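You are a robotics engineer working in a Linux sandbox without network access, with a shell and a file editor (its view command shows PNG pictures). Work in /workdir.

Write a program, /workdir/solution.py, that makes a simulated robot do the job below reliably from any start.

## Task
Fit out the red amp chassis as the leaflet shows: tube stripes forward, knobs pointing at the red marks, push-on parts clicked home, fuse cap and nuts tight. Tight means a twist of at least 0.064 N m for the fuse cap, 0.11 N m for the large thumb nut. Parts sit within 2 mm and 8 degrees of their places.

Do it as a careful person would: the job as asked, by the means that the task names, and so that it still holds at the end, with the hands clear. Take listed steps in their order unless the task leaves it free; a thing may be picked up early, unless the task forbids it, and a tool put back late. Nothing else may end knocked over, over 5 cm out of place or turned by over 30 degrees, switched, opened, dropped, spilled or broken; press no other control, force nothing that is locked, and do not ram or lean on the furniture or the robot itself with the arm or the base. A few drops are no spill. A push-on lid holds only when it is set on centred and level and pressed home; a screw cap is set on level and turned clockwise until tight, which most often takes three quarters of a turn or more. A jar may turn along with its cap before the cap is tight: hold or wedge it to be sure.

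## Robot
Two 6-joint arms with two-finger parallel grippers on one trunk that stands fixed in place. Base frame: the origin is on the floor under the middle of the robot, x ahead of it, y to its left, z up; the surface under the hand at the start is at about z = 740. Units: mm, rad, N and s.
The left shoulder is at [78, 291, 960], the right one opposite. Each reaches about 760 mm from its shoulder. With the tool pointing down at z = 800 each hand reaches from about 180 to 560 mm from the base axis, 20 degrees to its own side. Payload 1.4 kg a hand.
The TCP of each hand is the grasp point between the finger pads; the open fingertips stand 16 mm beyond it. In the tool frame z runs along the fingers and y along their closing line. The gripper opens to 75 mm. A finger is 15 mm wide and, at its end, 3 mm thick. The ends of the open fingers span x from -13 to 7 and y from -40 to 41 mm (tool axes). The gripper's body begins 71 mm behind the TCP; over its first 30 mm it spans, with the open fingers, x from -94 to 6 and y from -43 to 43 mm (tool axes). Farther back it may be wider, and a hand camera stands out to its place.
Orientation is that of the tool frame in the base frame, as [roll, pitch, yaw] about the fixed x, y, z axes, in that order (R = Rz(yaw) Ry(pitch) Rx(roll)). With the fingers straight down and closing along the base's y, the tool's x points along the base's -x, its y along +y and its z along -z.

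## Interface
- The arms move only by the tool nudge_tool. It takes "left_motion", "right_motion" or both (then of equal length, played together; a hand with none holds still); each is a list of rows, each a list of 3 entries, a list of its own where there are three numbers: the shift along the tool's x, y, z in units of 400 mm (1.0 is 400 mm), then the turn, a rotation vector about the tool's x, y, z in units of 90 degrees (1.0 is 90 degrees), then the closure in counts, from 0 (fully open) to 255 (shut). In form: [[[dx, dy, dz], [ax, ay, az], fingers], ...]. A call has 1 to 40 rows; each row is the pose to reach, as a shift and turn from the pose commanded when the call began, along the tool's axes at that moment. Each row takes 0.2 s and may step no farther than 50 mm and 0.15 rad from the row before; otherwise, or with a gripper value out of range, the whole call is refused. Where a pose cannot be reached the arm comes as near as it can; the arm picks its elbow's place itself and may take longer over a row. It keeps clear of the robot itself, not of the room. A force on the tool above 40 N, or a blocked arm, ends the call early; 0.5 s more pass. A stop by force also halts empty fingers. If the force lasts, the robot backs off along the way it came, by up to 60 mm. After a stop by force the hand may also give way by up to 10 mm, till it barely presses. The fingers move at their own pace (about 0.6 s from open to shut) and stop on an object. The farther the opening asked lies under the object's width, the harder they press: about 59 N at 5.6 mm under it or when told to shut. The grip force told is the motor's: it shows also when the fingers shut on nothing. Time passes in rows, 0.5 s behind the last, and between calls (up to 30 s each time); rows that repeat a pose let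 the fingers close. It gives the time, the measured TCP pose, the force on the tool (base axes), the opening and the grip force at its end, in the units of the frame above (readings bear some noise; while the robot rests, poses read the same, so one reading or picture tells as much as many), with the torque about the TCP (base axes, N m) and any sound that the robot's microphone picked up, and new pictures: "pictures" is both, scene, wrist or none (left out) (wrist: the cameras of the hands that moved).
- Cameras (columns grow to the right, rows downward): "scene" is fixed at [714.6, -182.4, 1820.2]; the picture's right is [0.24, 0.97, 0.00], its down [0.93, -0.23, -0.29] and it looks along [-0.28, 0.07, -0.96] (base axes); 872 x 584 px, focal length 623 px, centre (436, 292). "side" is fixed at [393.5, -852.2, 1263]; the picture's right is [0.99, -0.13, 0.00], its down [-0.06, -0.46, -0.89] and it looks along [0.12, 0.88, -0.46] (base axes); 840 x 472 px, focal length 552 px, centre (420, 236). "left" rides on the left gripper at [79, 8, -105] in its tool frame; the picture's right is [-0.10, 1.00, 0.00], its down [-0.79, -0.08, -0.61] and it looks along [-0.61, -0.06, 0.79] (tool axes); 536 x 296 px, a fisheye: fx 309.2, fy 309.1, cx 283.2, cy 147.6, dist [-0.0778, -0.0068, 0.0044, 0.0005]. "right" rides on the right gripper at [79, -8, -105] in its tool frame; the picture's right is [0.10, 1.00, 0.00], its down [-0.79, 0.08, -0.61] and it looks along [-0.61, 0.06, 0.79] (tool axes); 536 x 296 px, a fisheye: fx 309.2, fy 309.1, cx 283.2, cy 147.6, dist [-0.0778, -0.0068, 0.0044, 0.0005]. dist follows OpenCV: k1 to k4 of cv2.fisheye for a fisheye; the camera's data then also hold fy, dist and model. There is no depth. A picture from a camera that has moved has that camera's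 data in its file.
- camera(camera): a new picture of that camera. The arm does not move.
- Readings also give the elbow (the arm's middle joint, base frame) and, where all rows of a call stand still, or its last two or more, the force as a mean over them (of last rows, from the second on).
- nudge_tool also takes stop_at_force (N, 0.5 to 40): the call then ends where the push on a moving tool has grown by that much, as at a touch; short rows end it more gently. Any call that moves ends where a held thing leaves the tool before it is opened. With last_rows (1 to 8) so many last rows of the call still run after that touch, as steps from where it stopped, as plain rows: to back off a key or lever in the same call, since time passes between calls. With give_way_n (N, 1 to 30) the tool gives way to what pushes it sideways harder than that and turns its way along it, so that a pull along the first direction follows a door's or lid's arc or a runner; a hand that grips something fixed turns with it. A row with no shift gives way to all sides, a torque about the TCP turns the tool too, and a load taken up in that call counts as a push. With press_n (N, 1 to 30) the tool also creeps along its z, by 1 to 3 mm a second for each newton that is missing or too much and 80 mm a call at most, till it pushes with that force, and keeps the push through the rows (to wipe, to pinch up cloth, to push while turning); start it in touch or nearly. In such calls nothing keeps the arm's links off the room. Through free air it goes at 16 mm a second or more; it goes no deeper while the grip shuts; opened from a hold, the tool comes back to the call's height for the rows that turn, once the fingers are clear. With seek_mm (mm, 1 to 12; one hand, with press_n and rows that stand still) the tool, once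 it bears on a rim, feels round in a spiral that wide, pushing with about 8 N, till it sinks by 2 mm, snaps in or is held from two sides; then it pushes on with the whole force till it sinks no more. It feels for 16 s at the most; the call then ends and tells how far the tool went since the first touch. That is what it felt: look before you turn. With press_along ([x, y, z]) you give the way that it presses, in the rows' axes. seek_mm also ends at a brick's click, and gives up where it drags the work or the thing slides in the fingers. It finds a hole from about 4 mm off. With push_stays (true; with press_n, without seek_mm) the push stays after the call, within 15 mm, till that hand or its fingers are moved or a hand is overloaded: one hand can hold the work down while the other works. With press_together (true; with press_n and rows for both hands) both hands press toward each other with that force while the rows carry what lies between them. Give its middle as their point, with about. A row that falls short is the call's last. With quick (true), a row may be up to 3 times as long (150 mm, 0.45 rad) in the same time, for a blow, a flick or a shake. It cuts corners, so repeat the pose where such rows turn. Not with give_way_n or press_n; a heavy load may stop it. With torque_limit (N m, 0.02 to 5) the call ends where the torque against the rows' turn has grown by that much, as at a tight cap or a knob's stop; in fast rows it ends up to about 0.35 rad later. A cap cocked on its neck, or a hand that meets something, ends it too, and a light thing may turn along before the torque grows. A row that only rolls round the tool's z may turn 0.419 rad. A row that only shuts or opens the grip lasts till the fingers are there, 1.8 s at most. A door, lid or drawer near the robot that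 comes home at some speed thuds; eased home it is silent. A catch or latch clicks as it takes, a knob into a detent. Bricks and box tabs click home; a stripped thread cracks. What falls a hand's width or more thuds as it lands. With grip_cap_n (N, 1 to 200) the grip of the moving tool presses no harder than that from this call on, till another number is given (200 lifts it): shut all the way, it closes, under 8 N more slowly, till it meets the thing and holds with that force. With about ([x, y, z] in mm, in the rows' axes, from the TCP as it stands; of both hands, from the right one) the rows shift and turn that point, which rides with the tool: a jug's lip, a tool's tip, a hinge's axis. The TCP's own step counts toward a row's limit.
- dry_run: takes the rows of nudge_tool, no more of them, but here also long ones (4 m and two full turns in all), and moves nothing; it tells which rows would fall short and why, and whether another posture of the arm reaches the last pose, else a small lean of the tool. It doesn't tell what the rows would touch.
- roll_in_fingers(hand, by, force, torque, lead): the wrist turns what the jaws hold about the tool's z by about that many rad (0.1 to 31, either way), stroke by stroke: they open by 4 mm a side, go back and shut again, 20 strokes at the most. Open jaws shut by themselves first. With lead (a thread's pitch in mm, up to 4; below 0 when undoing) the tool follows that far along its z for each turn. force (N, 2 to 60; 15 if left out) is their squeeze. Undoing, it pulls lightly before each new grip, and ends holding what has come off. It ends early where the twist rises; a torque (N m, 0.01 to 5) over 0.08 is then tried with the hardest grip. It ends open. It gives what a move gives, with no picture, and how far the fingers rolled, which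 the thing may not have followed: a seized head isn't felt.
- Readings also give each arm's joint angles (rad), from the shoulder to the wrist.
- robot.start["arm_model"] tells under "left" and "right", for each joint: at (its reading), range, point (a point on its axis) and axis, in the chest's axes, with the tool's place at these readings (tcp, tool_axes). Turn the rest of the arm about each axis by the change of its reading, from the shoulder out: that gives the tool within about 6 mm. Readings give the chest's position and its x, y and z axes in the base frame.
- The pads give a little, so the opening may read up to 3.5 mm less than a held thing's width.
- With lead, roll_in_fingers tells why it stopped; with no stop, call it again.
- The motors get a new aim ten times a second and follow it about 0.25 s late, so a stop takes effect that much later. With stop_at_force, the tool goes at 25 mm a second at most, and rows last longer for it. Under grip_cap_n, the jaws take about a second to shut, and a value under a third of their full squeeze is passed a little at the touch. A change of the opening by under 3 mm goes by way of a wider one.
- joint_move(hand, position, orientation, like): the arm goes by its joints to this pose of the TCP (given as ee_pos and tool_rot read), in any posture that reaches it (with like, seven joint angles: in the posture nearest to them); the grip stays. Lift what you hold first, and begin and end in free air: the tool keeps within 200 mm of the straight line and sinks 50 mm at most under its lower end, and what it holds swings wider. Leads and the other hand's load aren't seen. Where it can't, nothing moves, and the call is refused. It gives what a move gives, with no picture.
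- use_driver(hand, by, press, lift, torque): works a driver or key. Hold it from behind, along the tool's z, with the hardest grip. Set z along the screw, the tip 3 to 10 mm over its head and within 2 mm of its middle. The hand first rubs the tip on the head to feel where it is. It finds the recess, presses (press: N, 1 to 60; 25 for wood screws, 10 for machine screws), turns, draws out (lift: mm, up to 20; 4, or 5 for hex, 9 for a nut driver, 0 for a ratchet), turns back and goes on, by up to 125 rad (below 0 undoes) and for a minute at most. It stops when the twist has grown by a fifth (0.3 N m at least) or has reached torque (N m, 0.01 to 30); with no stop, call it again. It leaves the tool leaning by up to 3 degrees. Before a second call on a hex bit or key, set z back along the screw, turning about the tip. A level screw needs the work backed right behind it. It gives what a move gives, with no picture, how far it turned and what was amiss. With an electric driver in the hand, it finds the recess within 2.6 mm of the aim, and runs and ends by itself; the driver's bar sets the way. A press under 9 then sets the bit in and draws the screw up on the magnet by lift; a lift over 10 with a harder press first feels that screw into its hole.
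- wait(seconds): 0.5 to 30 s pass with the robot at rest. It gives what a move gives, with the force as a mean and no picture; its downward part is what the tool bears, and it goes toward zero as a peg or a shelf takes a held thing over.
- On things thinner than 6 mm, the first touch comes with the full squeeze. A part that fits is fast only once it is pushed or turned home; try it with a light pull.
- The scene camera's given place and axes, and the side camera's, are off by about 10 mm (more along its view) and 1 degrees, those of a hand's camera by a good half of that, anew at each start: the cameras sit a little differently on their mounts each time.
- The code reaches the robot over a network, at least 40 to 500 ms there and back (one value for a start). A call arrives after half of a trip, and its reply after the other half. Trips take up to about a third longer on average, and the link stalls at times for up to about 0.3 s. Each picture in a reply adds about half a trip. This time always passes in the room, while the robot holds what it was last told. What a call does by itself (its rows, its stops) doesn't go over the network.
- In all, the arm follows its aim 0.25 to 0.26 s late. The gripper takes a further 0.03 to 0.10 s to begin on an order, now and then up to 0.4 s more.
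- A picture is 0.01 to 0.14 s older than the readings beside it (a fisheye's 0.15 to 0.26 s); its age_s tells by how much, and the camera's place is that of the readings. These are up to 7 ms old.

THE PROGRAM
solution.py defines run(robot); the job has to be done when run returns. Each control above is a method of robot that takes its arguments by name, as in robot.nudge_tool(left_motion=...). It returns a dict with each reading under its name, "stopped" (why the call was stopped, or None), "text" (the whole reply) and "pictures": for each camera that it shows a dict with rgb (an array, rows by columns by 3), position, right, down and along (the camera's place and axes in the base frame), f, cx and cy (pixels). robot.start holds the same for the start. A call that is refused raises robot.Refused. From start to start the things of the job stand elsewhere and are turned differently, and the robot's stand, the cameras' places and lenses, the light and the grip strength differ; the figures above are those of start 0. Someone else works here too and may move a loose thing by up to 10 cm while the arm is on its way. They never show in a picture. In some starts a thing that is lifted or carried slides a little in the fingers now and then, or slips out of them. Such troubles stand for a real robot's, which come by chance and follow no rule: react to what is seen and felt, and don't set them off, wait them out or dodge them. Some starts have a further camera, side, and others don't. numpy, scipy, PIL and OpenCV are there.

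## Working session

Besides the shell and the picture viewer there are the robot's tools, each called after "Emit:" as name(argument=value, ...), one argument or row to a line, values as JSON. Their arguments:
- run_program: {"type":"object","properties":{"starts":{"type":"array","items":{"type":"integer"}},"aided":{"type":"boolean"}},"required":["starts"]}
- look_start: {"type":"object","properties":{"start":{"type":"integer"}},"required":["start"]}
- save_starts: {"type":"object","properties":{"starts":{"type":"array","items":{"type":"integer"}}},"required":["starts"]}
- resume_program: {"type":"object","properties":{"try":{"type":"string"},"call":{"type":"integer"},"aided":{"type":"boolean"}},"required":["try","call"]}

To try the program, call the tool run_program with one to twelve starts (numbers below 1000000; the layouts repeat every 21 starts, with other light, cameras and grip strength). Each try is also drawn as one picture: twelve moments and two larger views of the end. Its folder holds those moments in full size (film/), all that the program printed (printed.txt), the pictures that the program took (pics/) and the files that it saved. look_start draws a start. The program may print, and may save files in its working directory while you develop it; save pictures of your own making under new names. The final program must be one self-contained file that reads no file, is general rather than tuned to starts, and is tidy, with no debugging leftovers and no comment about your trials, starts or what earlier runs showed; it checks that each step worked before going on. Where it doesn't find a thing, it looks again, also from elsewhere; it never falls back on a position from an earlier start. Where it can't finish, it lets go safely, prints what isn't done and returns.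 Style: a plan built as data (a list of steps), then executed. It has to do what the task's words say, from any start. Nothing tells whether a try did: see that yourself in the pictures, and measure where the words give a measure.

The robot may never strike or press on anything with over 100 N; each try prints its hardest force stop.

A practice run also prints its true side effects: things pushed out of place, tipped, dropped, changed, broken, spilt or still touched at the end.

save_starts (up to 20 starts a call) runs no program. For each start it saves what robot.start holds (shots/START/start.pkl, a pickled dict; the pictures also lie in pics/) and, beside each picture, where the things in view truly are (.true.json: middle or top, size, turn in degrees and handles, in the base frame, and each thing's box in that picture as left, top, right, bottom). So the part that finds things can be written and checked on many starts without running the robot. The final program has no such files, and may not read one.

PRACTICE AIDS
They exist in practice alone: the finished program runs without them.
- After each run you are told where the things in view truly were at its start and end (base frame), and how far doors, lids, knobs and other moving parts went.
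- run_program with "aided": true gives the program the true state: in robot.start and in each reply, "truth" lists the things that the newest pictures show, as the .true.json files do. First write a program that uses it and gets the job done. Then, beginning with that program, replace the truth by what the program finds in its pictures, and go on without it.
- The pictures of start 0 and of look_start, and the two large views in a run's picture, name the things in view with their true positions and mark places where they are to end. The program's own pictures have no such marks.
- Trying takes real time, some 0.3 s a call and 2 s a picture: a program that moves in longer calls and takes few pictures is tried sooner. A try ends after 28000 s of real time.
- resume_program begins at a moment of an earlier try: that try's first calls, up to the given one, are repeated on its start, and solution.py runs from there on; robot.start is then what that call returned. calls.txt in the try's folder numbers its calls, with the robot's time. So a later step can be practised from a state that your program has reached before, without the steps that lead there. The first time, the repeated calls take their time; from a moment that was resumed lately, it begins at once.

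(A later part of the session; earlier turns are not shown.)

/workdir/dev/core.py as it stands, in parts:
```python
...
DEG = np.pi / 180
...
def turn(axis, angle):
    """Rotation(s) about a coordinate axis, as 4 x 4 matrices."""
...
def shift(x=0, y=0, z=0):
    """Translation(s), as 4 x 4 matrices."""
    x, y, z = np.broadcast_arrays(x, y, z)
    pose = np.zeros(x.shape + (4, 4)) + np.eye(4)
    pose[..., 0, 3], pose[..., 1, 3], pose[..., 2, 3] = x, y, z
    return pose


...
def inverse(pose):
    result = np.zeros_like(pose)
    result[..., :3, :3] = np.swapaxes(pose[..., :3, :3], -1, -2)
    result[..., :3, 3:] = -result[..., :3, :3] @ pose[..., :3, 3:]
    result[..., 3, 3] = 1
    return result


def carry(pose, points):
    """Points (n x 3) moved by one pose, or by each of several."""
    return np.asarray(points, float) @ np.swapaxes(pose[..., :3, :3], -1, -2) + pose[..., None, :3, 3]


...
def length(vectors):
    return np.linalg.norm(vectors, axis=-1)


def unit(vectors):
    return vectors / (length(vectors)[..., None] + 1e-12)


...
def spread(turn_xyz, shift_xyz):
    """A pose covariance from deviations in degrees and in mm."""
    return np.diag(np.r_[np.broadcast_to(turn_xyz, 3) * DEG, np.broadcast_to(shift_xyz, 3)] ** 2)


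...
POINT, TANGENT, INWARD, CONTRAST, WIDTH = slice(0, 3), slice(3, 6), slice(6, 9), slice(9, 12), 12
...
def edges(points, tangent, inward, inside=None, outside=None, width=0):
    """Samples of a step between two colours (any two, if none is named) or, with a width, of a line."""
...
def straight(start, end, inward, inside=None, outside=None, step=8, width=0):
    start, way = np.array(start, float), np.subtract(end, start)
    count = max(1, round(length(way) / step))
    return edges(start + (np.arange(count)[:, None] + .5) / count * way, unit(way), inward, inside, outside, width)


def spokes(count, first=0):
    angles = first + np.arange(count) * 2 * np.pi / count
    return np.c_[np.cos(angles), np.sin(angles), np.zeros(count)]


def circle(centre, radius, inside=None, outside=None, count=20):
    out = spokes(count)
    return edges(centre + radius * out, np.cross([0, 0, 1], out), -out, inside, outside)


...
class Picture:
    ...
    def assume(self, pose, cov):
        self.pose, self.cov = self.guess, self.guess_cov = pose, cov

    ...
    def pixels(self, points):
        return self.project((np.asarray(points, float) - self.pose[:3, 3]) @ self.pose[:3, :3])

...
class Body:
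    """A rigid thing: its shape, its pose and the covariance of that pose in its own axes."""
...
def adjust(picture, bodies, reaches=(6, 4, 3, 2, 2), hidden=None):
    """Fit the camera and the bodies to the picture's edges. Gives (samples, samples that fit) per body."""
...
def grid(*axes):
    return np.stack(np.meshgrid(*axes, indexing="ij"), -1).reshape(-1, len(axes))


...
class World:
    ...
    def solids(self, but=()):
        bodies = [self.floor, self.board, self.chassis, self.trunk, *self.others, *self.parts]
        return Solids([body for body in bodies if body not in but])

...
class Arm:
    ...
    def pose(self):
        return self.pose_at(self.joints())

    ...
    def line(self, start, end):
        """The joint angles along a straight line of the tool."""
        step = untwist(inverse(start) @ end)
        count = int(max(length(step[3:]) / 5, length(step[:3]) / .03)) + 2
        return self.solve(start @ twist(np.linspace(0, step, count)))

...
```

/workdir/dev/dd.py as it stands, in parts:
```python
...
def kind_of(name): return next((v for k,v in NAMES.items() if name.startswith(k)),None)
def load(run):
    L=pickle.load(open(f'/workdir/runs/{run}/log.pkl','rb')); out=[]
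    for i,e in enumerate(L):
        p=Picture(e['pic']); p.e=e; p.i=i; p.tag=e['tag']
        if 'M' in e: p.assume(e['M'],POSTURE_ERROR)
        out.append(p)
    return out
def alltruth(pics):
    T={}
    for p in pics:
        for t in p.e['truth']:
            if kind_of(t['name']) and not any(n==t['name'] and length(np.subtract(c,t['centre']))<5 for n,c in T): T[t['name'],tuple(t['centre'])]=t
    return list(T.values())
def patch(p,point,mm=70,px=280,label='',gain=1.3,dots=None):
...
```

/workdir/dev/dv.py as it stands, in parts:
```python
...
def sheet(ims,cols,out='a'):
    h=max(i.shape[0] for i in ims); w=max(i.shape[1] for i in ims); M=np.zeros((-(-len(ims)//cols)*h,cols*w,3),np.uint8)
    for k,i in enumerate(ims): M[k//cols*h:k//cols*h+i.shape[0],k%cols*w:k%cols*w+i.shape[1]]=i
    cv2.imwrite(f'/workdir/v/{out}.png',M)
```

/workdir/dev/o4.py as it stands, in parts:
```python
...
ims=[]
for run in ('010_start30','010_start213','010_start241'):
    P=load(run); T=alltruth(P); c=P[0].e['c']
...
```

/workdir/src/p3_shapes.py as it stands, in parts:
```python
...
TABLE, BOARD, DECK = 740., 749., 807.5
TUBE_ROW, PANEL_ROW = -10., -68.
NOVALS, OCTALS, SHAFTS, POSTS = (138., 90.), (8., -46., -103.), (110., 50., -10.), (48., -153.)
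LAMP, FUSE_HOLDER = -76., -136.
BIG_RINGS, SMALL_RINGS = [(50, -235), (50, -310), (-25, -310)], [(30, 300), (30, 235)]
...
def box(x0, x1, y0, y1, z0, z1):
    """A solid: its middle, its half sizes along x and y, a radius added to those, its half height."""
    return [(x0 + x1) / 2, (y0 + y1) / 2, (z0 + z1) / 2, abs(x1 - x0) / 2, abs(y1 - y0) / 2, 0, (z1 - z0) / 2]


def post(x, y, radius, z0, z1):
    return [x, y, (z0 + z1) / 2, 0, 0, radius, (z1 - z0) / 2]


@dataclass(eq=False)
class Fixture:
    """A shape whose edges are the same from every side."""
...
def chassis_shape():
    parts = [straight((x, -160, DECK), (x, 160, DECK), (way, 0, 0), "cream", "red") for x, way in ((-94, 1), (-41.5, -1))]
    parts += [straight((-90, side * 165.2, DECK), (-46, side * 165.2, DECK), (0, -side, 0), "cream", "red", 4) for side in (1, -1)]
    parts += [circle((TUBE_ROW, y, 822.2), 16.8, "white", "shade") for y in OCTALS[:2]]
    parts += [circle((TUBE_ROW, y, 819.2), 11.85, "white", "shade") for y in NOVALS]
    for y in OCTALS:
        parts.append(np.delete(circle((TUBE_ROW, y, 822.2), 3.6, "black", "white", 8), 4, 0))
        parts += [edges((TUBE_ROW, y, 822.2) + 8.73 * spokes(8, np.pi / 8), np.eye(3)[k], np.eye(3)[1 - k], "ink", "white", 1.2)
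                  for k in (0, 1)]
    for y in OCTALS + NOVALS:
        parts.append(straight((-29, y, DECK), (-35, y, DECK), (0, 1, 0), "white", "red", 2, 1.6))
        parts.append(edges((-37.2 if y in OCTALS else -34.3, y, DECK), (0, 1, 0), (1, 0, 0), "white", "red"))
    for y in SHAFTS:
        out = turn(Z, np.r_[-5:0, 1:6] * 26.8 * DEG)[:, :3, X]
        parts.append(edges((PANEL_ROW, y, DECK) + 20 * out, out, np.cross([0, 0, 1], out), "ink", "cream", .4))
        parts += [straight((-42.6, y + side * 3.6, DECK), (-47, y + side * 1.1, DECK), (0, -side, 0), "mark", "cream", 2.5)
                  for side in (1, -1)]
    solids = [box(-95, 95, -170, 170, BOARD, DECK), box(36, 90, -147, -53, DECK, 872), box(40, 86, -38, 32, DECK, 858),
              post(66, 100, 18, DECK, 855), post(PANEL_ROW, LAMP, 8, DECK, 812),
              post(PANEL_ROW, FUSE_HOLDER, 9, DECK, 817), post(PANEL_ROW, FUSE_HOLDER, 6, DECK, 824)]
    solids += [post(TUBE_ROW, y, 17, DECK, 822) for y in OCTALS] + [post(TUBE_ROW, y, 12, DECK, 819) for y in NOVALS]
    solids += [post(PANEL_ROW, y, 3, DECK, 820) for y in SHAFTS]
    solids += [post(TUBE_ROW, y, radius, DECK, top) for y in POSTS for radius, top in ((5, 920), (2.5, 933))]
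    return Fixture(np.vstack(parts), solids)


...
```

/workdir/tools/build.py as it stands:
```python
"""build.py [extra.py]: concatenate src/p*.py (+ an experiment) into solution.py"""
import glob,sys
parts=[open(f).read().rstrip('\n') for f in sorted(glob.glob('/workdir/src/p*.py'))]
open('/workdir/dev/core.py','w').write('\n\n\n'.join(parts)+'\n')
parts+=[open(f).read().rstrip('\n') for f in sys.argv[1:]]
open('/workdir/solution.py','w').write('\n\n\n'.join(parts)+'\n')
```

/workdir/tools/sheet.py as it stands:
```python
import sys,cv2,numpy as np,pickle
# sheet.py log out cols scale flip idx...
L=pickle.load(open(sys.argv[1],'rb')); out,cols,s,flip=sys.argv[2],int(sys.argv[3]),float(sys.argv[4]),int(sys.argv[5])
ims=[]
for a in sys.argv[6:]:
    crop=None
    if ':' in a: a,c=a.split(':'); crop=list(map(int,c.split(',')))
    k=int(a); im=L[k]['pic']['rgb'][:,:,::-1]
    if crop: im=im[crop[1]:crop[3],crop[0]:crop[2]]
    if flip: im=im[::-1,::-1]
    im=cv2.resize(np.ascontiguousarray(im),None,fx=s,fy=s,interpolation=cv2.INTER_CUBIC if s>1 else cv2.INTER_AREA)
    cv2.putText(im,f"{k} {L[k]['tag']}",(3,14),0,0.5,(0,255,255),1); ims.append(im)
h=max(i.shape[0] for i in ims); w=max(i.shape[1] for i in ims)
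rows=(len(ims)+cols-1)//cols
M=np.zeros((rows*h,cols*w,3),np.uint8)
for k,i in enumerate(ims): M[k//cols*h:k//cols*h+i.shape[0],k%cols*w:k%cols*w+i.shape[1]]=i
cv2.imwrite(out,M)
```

View /workdir/v/b.png

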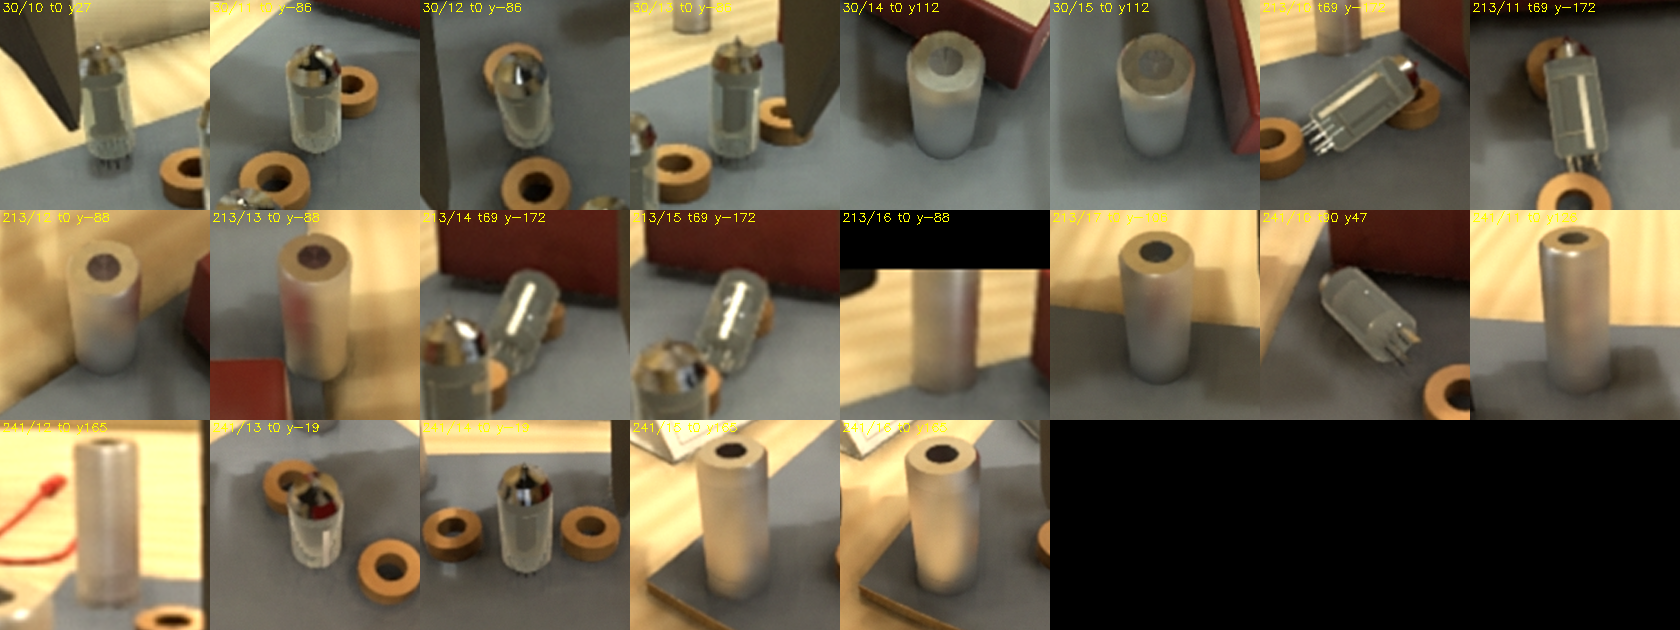

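View /workdir/v/a.png

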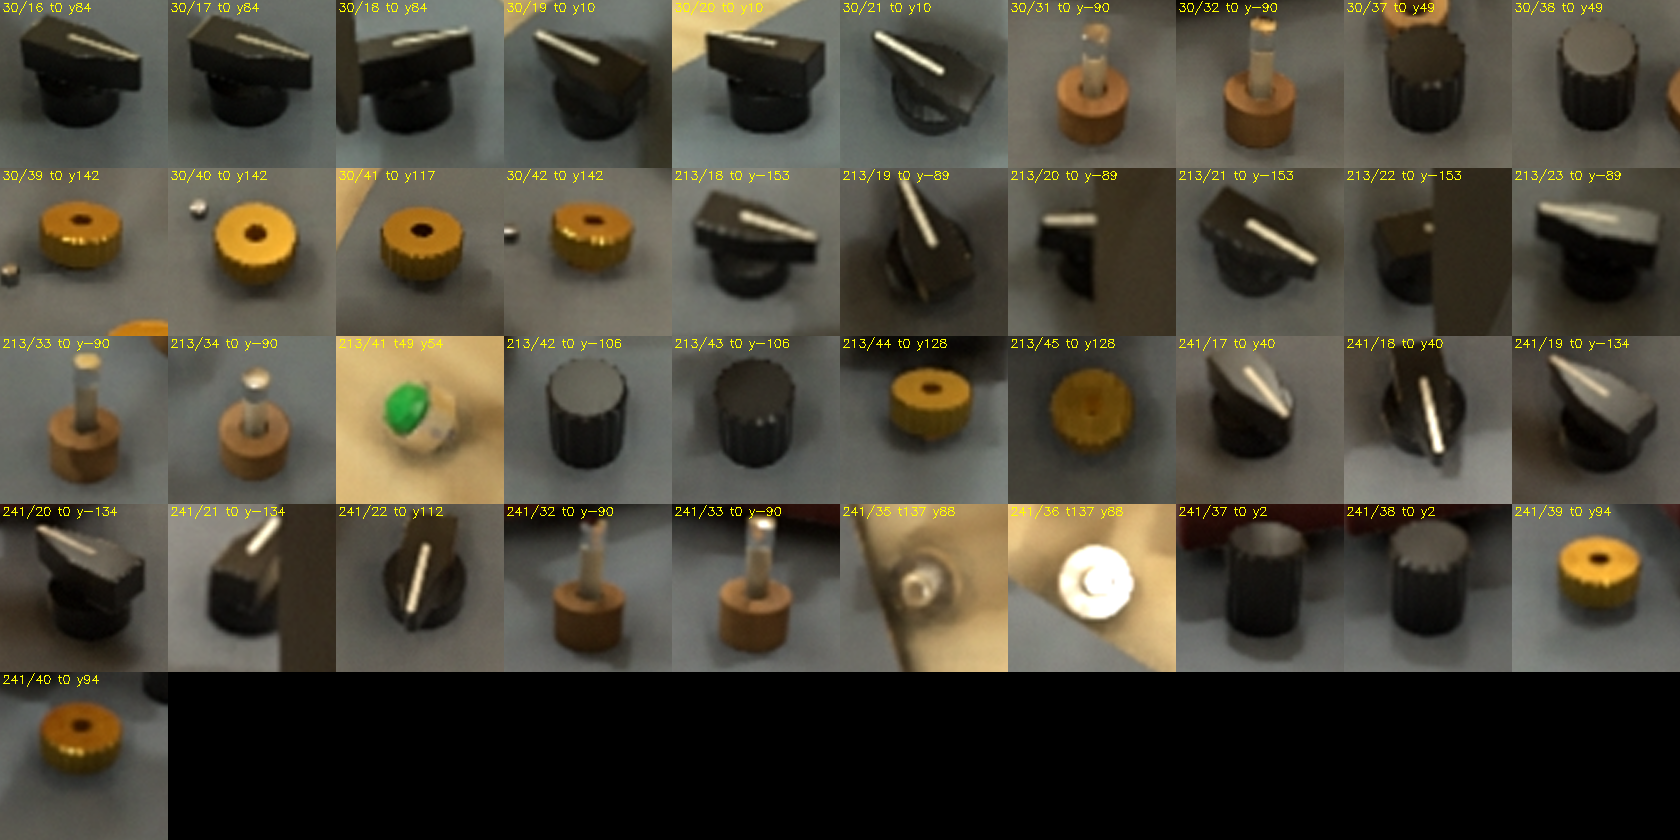

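```bash
cd /workdir; python3 - <<'E'
import pickle
for s in (30,213,241):
    L=pickle.load(open(f'runs/010_start{s}/log.pkl','rb'))
    print(s,[(i,e['tag'],int(sum(g for _,g in e.get('n',[])))) for i,e in enumerate(L) if e['tag'] in('survey','cal','scene')])
E
rm -f v/a.png v/b.png; python3 tools/sheet.py runs/010_start213/log.pkl v/a.png 3 1 1 2 5 6 7 8 9 25 28 29 30 31 32; python3 tools/sheet.py runs/010_start241/log.pkl v/b.png 1 1.7 0 0
```

```text
30 [(0, 'scene', 0), (2, 'cal', 401), (3, 'cal', 325), (4, 'cal', 339), (5, 'cal', 310), (6, 'survey', 293), (7, 'survey', 138), (8, 'survey', 297), (9, 'survey', 89), (23, 'cal', 371), (24, 'cal', 316), (25, 'cal', 298), (26, 'cal', 278), (27, 'survey', 205), (28, 'survey', 49), (29, 'survey', 257), (30, 'survey', 73)]
213 [(0, 'scene', 0), (2, 'cal', 358), (3, 'cal', 326), (4, 'cal', 310), (5, 'cal', 297), (6, 'survey', 255), (7, 'survey', 125), (8, 'survey', 278), (9, 'survey', 97), (25, 'cal', 359), (26, 'cal', 293), (27, 'cal', 264), (28, 'cal', 246), (29, 'survey', 184), (30, 'survey', 37), (31, 'survey', 228), (32, 'survey', 70)]
241 [(0, 'scene', 0), (2, 'cal', 374), (3, 'cal', 304), (4, 'cal', 290), (5, 'cal', 289), (6, 'survey', 243), (7, 'survey', 122), (8, 'survey', 277), (9, 'survey', 82), (24, 'cal', 342), (25, 'cal', 296), (26, 'cal', 274), (27, 'cal', 258), (28, 'survey', 201), (29, 'survey', 46), (30, 'survey', 236), (31, 'survey', 74)]
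```

View /workdir/v/a.png

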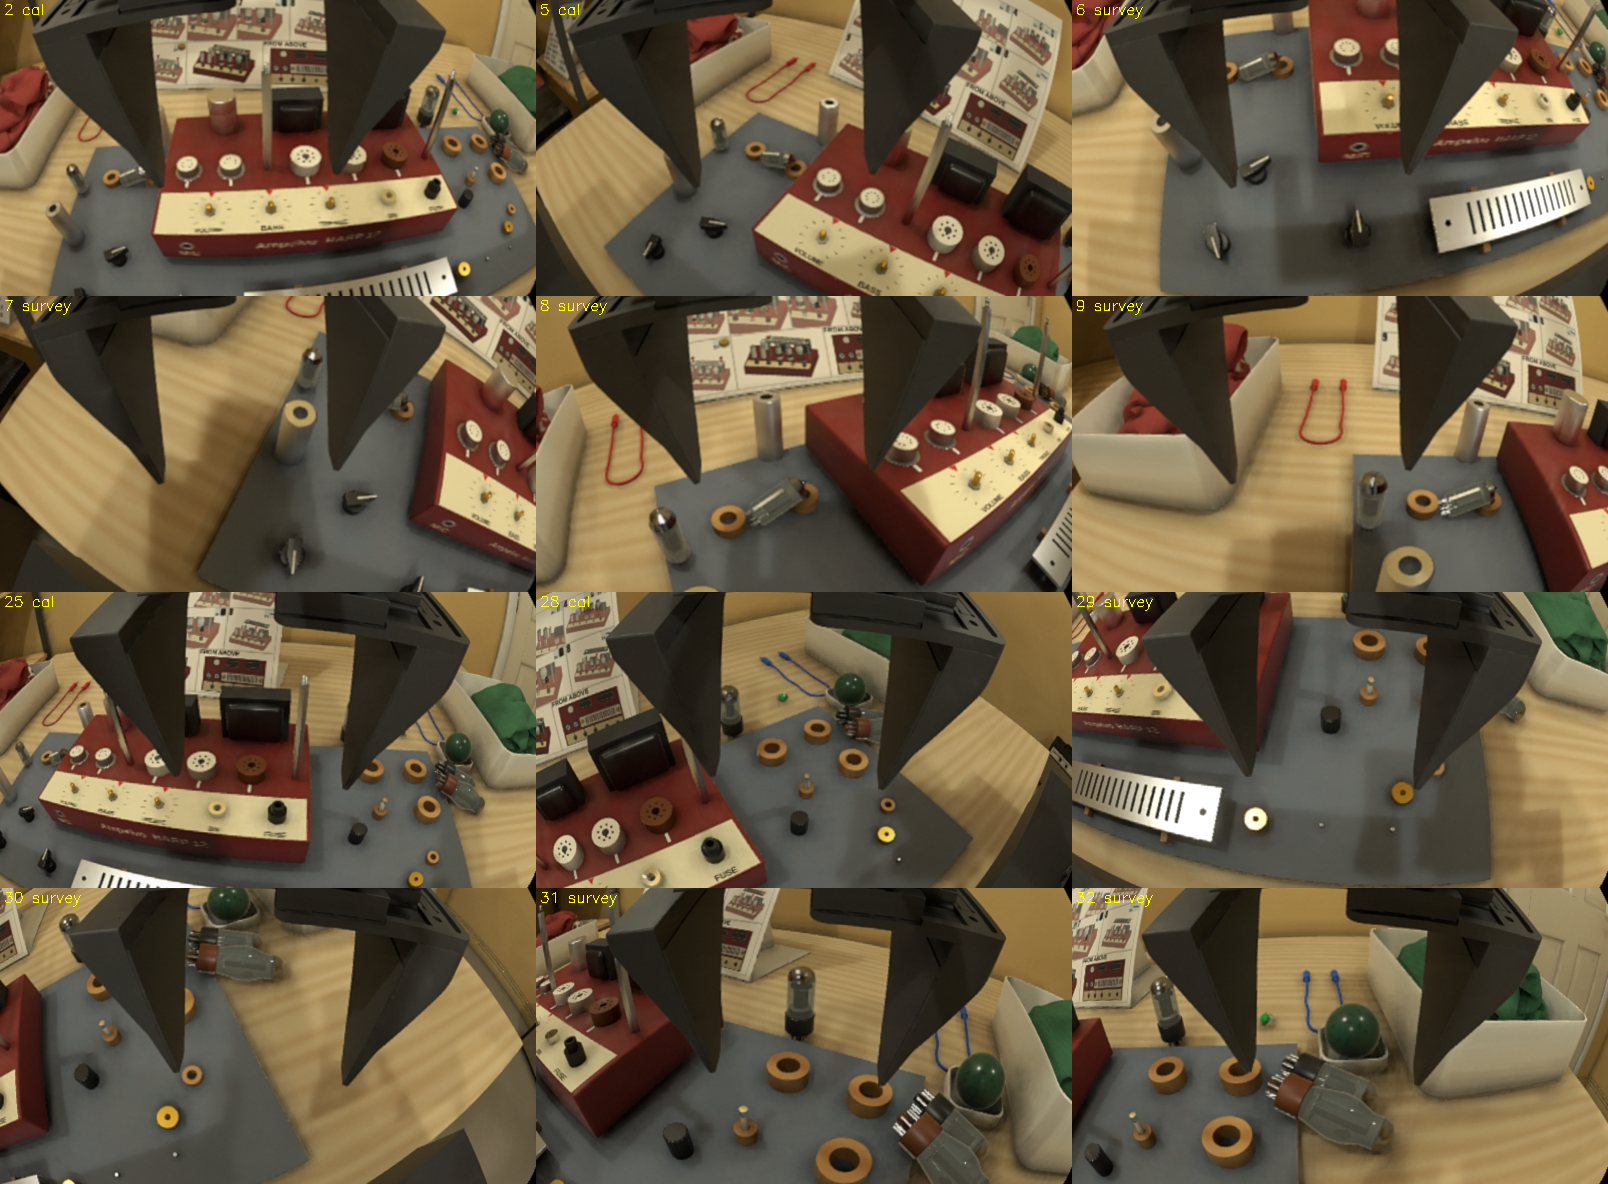

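View /workdir/v/b.png

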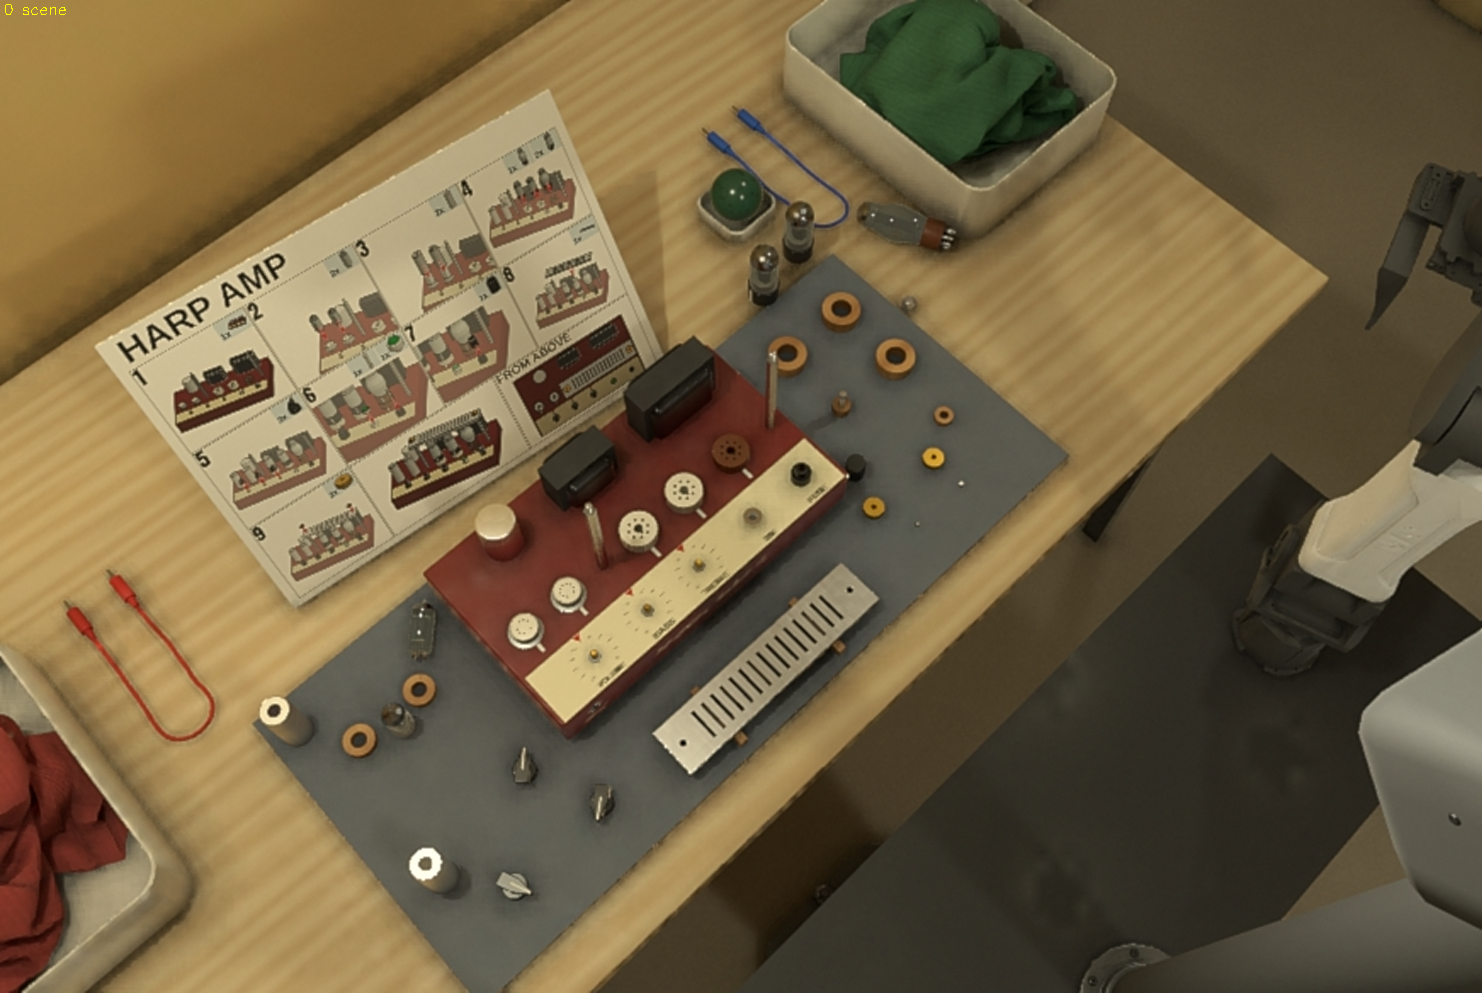

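```bash
cd /workdir; cat > dev/o5.py <<'E'
from dd import *
# side-on rectified view of a part with a mm grid: o5 run idx name
ims=[]
def rect(p,pose,h,w=30,k=6):
    e=inverse(pose)@p.pose; a=np.arctan2(e[1,3],e[0,3]); F=pose@turn(Z,a)
    g=grid([0],np.arange(-w,w,1/k),np.arange(h+10,-10,-1/k)); u=p.pixels(carry(F,g)).reshape(int(2*w*k),-1,2).transpose(1,0,2)
    im=cv2.remap(np.clip(p.rgb[:,:,::-1]*1.4,0,255).astype(np.uint8),np.ascontiguousarray(u,np.float32),None,cv2.INTER_CUBIC)
    for z in range(0,int(h)+1,5): y=int((h+10-z)*k); cv2.line(im,(0,y),(14 if z%10==0 else 7,y),(0,255,0)); 
    for x in range(-20,21,5): cv2.line(im,(int((w+x)*k),0),(int((w+x)*k),14 if x%10==0 else 7),(0,255,0))
    cv2.putText(im,'el%d'%(np.arctan2(e[2,3]-h/2,np.hypot(e[0,3],e[1,3]))/DEG),(20,30),0,.5,(0,255,255)); return im
for run,i,name,sg in [('213',39,'brown',1),('213',39,'brown',-1),('30',35,'brown',1),('30',35,'brown',-1),('241',34,'black p',0)]:
    P=load('010_start'+run); p=P[i]; c=p.e['c']; t=min((t for t in alltruth(P) if t['name'].startswith(name)),key=lambda t:length(p.pixels(np.array(t['centre'])-c)-(283,195)))
    k=kind_of(t['name']); pose=shift(*np.array(t['centre'])-c)@turn(Z,(t['yaw']+90*sg)*DEG)@turn(Y,t['tilt']*DEG)@shift(z=-k.height/2)
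    ims.append(rect(p,pose,k.height,28))
sheet(ims,5)
E
cd dev; rm -f ../v/a.png; python3 o5.py
```

```text
(no output)
```

View /workdir/v/a.png

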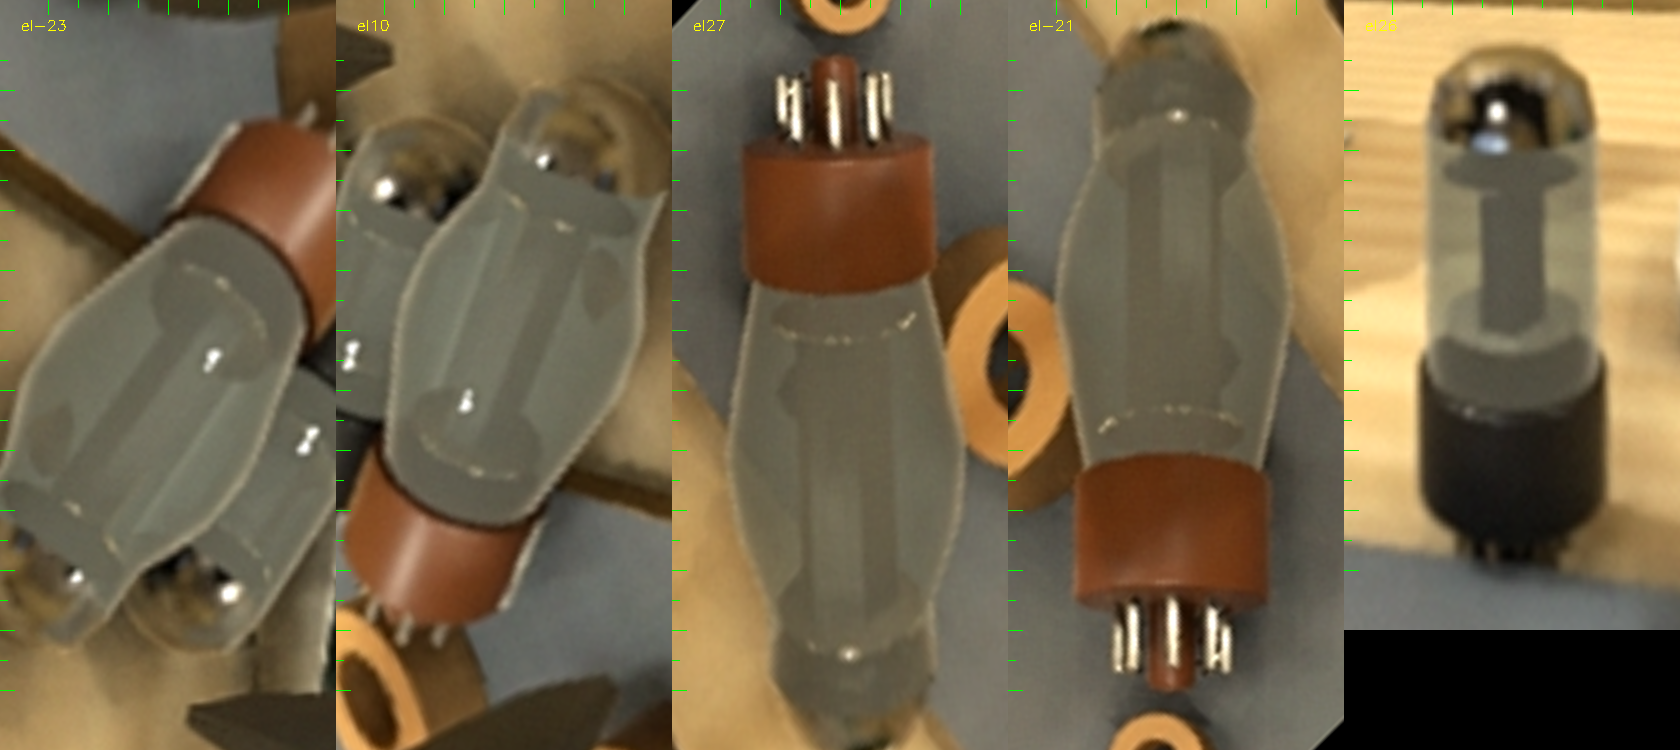

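```bash
cd /workdir; python3 - <<'E'
s=open('src/p3_shapes.py').read()
s=s[:s.index('@dataclass(eq=False)\nclass Kind')]
s=s.replace("(110., 50., -10.), (48., -153.)","(110., 50., -10.), (50., -152.)").replace("LAMP, FUSE_HOLDER = -76., -136.","LAMP, FUSE_HOLDER = -75., -135.")
s=s.replace("post(PANEL_ROW, LAMP, 8, DECK, 812)","post(PANEL_ROW, LAMP, 8.5, DECK, 814.5)")
s+='''# Mean and deviation of brightness against the floor, of redness and of yellowness, all as logarithms.
MATERIALS = dict(black=((-.8, .03, .05), (.35, .08, .1)), glass=((0, .04, .15), (.3, .06, .12)),
                 silver=((.1, .14, .22), (.35, .12, .16)), brown=((-.4, .6, .55), (.35, .12, .2)),
                 green=((-.3, -.9, .7), (.45, .35, .3)), brass=((.3, .3, 1.2), (.45, .15, .35)),
                 white=((.5, .08, .2), (.35, .08, .12)))
EDGE = -1


def patches(points, normal, area, material):
    """Features that are pieces of a surface: place, normal, area, material."""
    points = np.atleast_2d(points)
    return np.column_stack([points, np.broadcast_to(normal, points.shape), np.full(len(points), area),
                            np.full(len(points), list(MATERIALS).index(material))])


def creases(corners, step):
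    """Features along a line through corners: place, tangent, length, EDGE."""
    pieces = []
    for start, end in zip(corners, corners[1:]):
        samples = straight(start, end, 0, step=step)
        pieces += [(*row[:6], length(np.subtract(end, start)) / len(samples), EDGE) for row in samples]
    return np.array(pieces)


@dataclass(eq=False)
class Kind:
    """A kind of part: a turned profile and perhaps a straight-sided block."""
    name: str
    profile: list             # from the bottom: z, radius, material from there on
    rims: list                # z and radius of the circles that show as edges
    grips: list               # between which heights it may be held, its width there, at which spins (None: any)
    tilts: tuple              # the tilts at which it comes to rest; the second is the one to lay it down at
    depths: tuple             # how far beyond the TCP it may be held
    asides: tuple = (0,)      # how far from its axis it may be held
    block: tuple = None       # corners (anticlockwise), bottom, top, material
    lines: tuple = ()         # marks on the block's top: start, end, width, colour
    holes: tuple = ()         # in the block's top: y, radius
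    stripe: tuple = None      # between which heights it runs, and at which radius
    squeeze: float = 45

    def __post_init__(self):
        self.levels, self.radii = np.array([entry[:2] for entry in self.profile], float).T
        self.height, self.radius = self.levels[-1], self.radii.max()
        self.middle = np.array([0, 0, self.height / 2])
        self.keyed = bool(self.stripe or self.block)
        self.bore = np.interp(np.arange(-1, self.height + 1, .5) + .25, self.levels, self.radii, 0, 0).astype(np.float32)
        step = max(self.height / 24, 2)
        self.solids, wall, fixed = [], [], []
        for (z0, r0, material), (z1, r1, _) in zip(self.profile, self.profile[1:]):
            span = np.hypot(z1 - z0, r1 - r0)
            if z1 > z0 and r0 + r1:
                self.solids.append(post(0, 0, max(r0, r1), z0, z1))
                count = int(span / step) + 1
                wall += [(z0 + t * (z1 - z0), r0 + t * (r1 - r0), (z1 - z0) / span, (r0 - r1) / span, span / count)
                         for t in (np.arange(count) + .5) / count if material != "pins"]
            if material in MATERIALS:
                count = int(span / step / 2) + 1
                for k, t in enumerate((np.arange(count) + .5) / count):
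                    z, r = z0 + t * (z1 - z0), r0 + t * (r1 - r0)
                    out = spokes(int(np.pi * r / step) + 1, k)
                    fixed.append(patches(r * out + (0, 0, z), (out * (z1 - z0) + (0, 0, r0 - r1)) / span,
                                         2 * np.pi * r * span / count / len(out), material))
        for z, r in self.rims:
            rim = circle((0, 0, z), r, count=max(int(2 * np.pi * r / step), 10))
            fixed.append(np.c_[rim[:, :6], np.tile((2 * np.pi * r / len(rim), EDGE), (len(rim), 1))])
        self.wall = np.array(wall, np.float32).reshape(-1, 5)
        self.hull = np.vstack([r * spokes(12) + (0, 0, z) for z, r in zip(self.levels, self.radii)])
        self.marks = np.zeros((0, 13))
        self.fixed = np.vstack(fixed + (self.add_block() if self.block else [])).astype(np.float32)

    def add_block(self):
        corners, bottom, top, material = self.block
        ring = np.array(corners + corners[:1], float)
        step = max(np.ptp(ring, axis=0).max() / 40, 2.5)
        self.faces = unit(np.diff(ring, axis=0)[:, ::-1] * (1, -1))
        self.faces = np.c_[self.faces, (self.faces * ring[1:]).sum(1)].astype(np.float32)
        self.solids.append(box(ring[:, X].min(), ring[:, X].max(), ring[:, Y].min(), ring[:, Y].max(), bottom, top))
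        rings = [np.c_[ring, np.full(len(ring), z)] for z in (bottom, top)]
        self.hull = np.vstack([self.hull, *rings])
        features = [creases(line, step) for line in [*rings, *zip(rings[0][1:], rings[1][1:])]]
        for face, start, end in zip(self.faces, ring, ring[1:]):
            middles = straight((*start, (bottom + top) / 2), (*end, (bottom + top) / 2), 0, step=2 * step)[:, POINT]
            features.append(patches(middles, (*face[:2], 0), length(end - start) * (top - bottom) / len(middles), material))
        marks = [circle((0, y, top), radius, "black", "white", 8) for y, radius in self.holes]
        for start, end, width, colour in self.lines:
            start, end = np.array((*start, top)), np.array((*end, top))
            marks.append(straight(start, end, np.cross((0, 0, 1), unit(end - start)), colour,
                                  "black" if colour == "white" else "white", 1.5 * step, width))
            features.append(patches(marks[-1][:, POINT], (0, 0, 1), 9 * step, colour))
        self.marks = np.vstack(marks)
        return features

    def contains(self, x, y, z):
        """Which points lie clearly inside."""
        inside = np.hypot(x, y) < self.bore[np.clip(2 * z + 2, 0, len(self.bore) - 1).astype(int)] - .6
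        if self.block:
            within = (z > self.block[1] + .3) & (z < self.block[2] - .3)
            for face in self.faces:
                within &= x * face[0] + y * face[1] < face[2] - .4
            inside |= within
        return inside

    def features(self, eyes):
        """What each eye sees of it: places, directions, sizes across the line of sight, materials."""
        eyes = eyes.astype(np.float32)[:, None]
        z, r, out, up, span = np.tile(self.wall, (2, 1)).T
        grazing = (r - up * (eyes[..., Z] - z) / out) / (length(eyes[..., :2]) + 1e-3)
        sides = np.repeat(np.float32([1, -1]), len(self.wall))
        angle = np.arctan2(eyes[..., Y], eyes[..., X]) + sides * np.arccos(np.clip(grazing, -1, 1))
        cos, sin = np.cos(angle), np.sin(angle)
        contour = np.stack(np.broadcast_arrays(r * cos, r * sin, z, -up * cos, -up * sin, out, span * (np.abs(grazing) < 1),
                                               np.float32(EDGE)), -1)
        features = np.concatenate([contour, np.broadcast_to(self.fixed, (len(eyes),) + self.fixed.shape)], 1)
        points, directions, materials = features[..., :3], features[..., 3:6], features[0, :, 7].astype(int)
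        views = unit(eyes - points)
        facing = np.einsum("...k,...k", views, directions)
        sizes = features[..., 6] * np.where(materials == EDGE, np.sqrt(np.maximum(1 - facing ** 2, 0)), np.maximum(facing - .15, 0))
        for distance in (2.5, 7, 14, 25):
            sizes *= ~self.contains(*np.moveaxis(points + distance * views, -1, 0))
        return points, directions, sizes, materials

    def outline(self, eye):
        points, directions, sizes, materials = self.features(eye[None])
        chosen = (materials == EDGE) & (sizes[0] > .7)
        points, tangents = points[0, chosen], directions[0, chosen]
        samples = edges(points, tangents, unit(np.cross(tangents, eye - points)))
        return np.vstack([samples, self.marks]) if eye[Z] > self.height + 10 else samples


OCTAL_PINS = [(0, 0, "pins"), (0, 9.5, "pins"), (14.5, 9.5, None)]
PREAMP = Kind("preamp tube", [(0, 0, "pins"), (0, 6, "pins"), (7, 6, "glass"), (7, 9.5, "glass"), (9, 10.5, "glass"),
                              (44, 10.5, None), (49, 8.5, None), (53, 3, "pins"), (56, 0, None)],
              [(7.5, 10), (43, 10.5)], [((12, 44), 21, None)], (0, 90), (2, 9), stripe=(14, 40, 10.6))
POWER = Kind("power tube", OCTAL_PINS + [(14.5, 16, "black"), (35, 16, None), (35, 14.3, "glass"), (72, 14.3, None),
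                                         (79, 12, None), (84, 6, None), (85, 0, None)],
             [(14.5, 16), (35, 15.5), (71, 14.3)], [((37, 72), 28.6, None)], (0, 92), (-4, 5), stripe=(16, 33, 16.2))
RECTIFIER = Kind("rectifier", OCTAL_PINS + [(14.5, 16, "brown"), (35.5, 16, None), (35.5, 14.3, "glass"), (50, 17.3, "glass"),
                                            (61, 19.3, "glass"), (68, 19.5, "glass"), (77, 17.5, "glass"), (88, 12.8, None),
                                            (97, 12.8, None), (103, 8, None), (105, 0, None)],
                 [(14.5, 16), (35.5, 15.5)], [((56, 74), 38.5, None)], (0, 87), (-8, 3), stripe=(16, 34, 16.2))
SHIELD = Kind("shield", [(0, 0, None), (0, 13.5, "silver"), (66, 13.5, None), (66, 0, None)],
              [(0, 13.5), (0, 11.5), (66, 13.2), (66, 6)], [((24, 66), 27, None)], (0, 90), (-2, 7))
KNOB = Kind("knob", [(0, 0, "black"), (0, 10.5, "black"), (9, 10.5, "black"), (10.5, 7, None), (10.5, 0, None), (20, 0, None)],
            [(0, 10.5)], [((3, 10), 21, (345, 0, 15, 165, 180, 195)), ((11, 20), 30, (90, 270))], (0, 100, 29, 180), (7, 10, 13),
            block=([(-13, -5.5), (2, -5.5), (17, -1.3), (17, 1.3), (2, 5.5), (-13, 5.5)], 11, 20, "black"),
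            lines=[((0, 0), (16, 0), 1.8, "white")])
FUSE = Kind("fuse", [(0, 0, None), (0, 3.1, None), (6.5, 3.1, "white"), (25.5, 3.1, None), (32, 3.1, None), (32, 0, None)],
            [(0, 3.1), (32, 3.1)], [((20, 32), 6.2, None)], (0, 90), (8, 11, 14))
JEWEL = Kind("jewel", [(0, 0, None), (0, 3.5, None), (7, 3.5, None), (7, 8.5, None), (14, 8.5, None), (14, 7, "green"),
                       (17.5, 4.8, "green"), (19, 0, None)],
             [(0, 3.5), (7, 8.5), (14, 8.5), (14, 7)], [((7, 14), 17, None)], (0, 90, 49, 137, 180), (7, 10, 12))
CAP = Kind("fuse cap", [(0, 0, "black"), (0, 9.3, "black"), (23, 9.3, None), (23, 0, None)],
           [(0, 9.3), (23, 9.2)], [((6, 23), 18.6, None)], (0, 90), (4, 9))
NUT = Kind("thumb nut", [(0, 0, "brass"), (0, 5.5, "brass"), (4, 5.5, "brass"), (4, 10, "brass"), (11, 10, "brass"),
                         (11, 3, None), (11, 0, None)],
           [(4, 10), (11, 9.8), (11, 2.5)], [((4, 11), 20, None)], (0, 90, 35, 180), (10, 11, 12))
GUARD = Kind("guard", [(0, 0, None), (11, 0, None)], [], [((0, 11), 48, (90, 270))], (0,), (8, 11), (-85, -40, 0, 40, 85),
             block=([(-24, -114), (24, -114), (24, 114), (-24, 114)], 0, 11, "silver"), holes=[(-101, 3), (101, 3)],
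             lines=[((-15, y), (15, y), 3, "black") for y in range(-80, 81, 10)], squeeze=60)
KINDS = [PREAMP, POWER, RECTIFIER, SHIELD, KNOB, FUSE, JEWEL, CAP, NUT, GUARD]
'''
open('src/p3_shapes.py','w').write(s)
E
python3 tools/build.py
cat > dev/o6.py <<'E'
from dd import *
# overlay of outlines at true standing poses: o6 mm px name...
ims=[]
for run in ('010_start30','010_start213','010_start241','010_start90'):
    P=load(run); c=P[1].e['c'] if 'c' in P[1].e else P[2].e['c']
    for p in P:
        if p.tag[:3] in('loo','pre') and any(a in p.tag for a in sys.argv[4:]):
            T=[t for t in p.e['truth'] if kind_of(t['name']) and kind_of(t['name']).name in p.tag and t['tilt']<3]
            if not T: continue
            t=min(T,key=lambda t:length(p.pixels(np.array(t['centre'])-c)-(283,195))); k=kind_of(t['name'])
            pose=shift(*np.array(t['centre'])-c)@turn(Z,(t['yaw']+90)*DEG)@shift(-2*(k is KNOB),0,-k.height/2+.5*(k.height%2))
            b=Body(k,pose,spread((.01,.01,2),(1,1,.4))); p.assume(p.pose,spread(.01,.1)); n=adjust(p,[b],(3,2,2))
            S=k.outline((inverse(b.pose)@p.pose)[:3,3])
            ims.append(patch(p,carry(pose,[k.middle])[0],float(sys.argv[1]),int(sys.argv[2]),f"{run[9:]}/{p.i} {n[0][1]:.0f}/{n[0][0]}",dots=p.pixels(carry(b.pose,S[:,:3]))))
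sheet(ims[::int(sys.argv[3])],1680//int(sys.argv[2]))
E
cd dev; rm -f ../v/a.png ../v/b.png; python3 o6.py 42 240 2 knob jewel cap nut fuse; mv ../v/a.png ../v/b.png; python3 o6.py 90 336 2 preamp shield power
```

```text
(no output)
```

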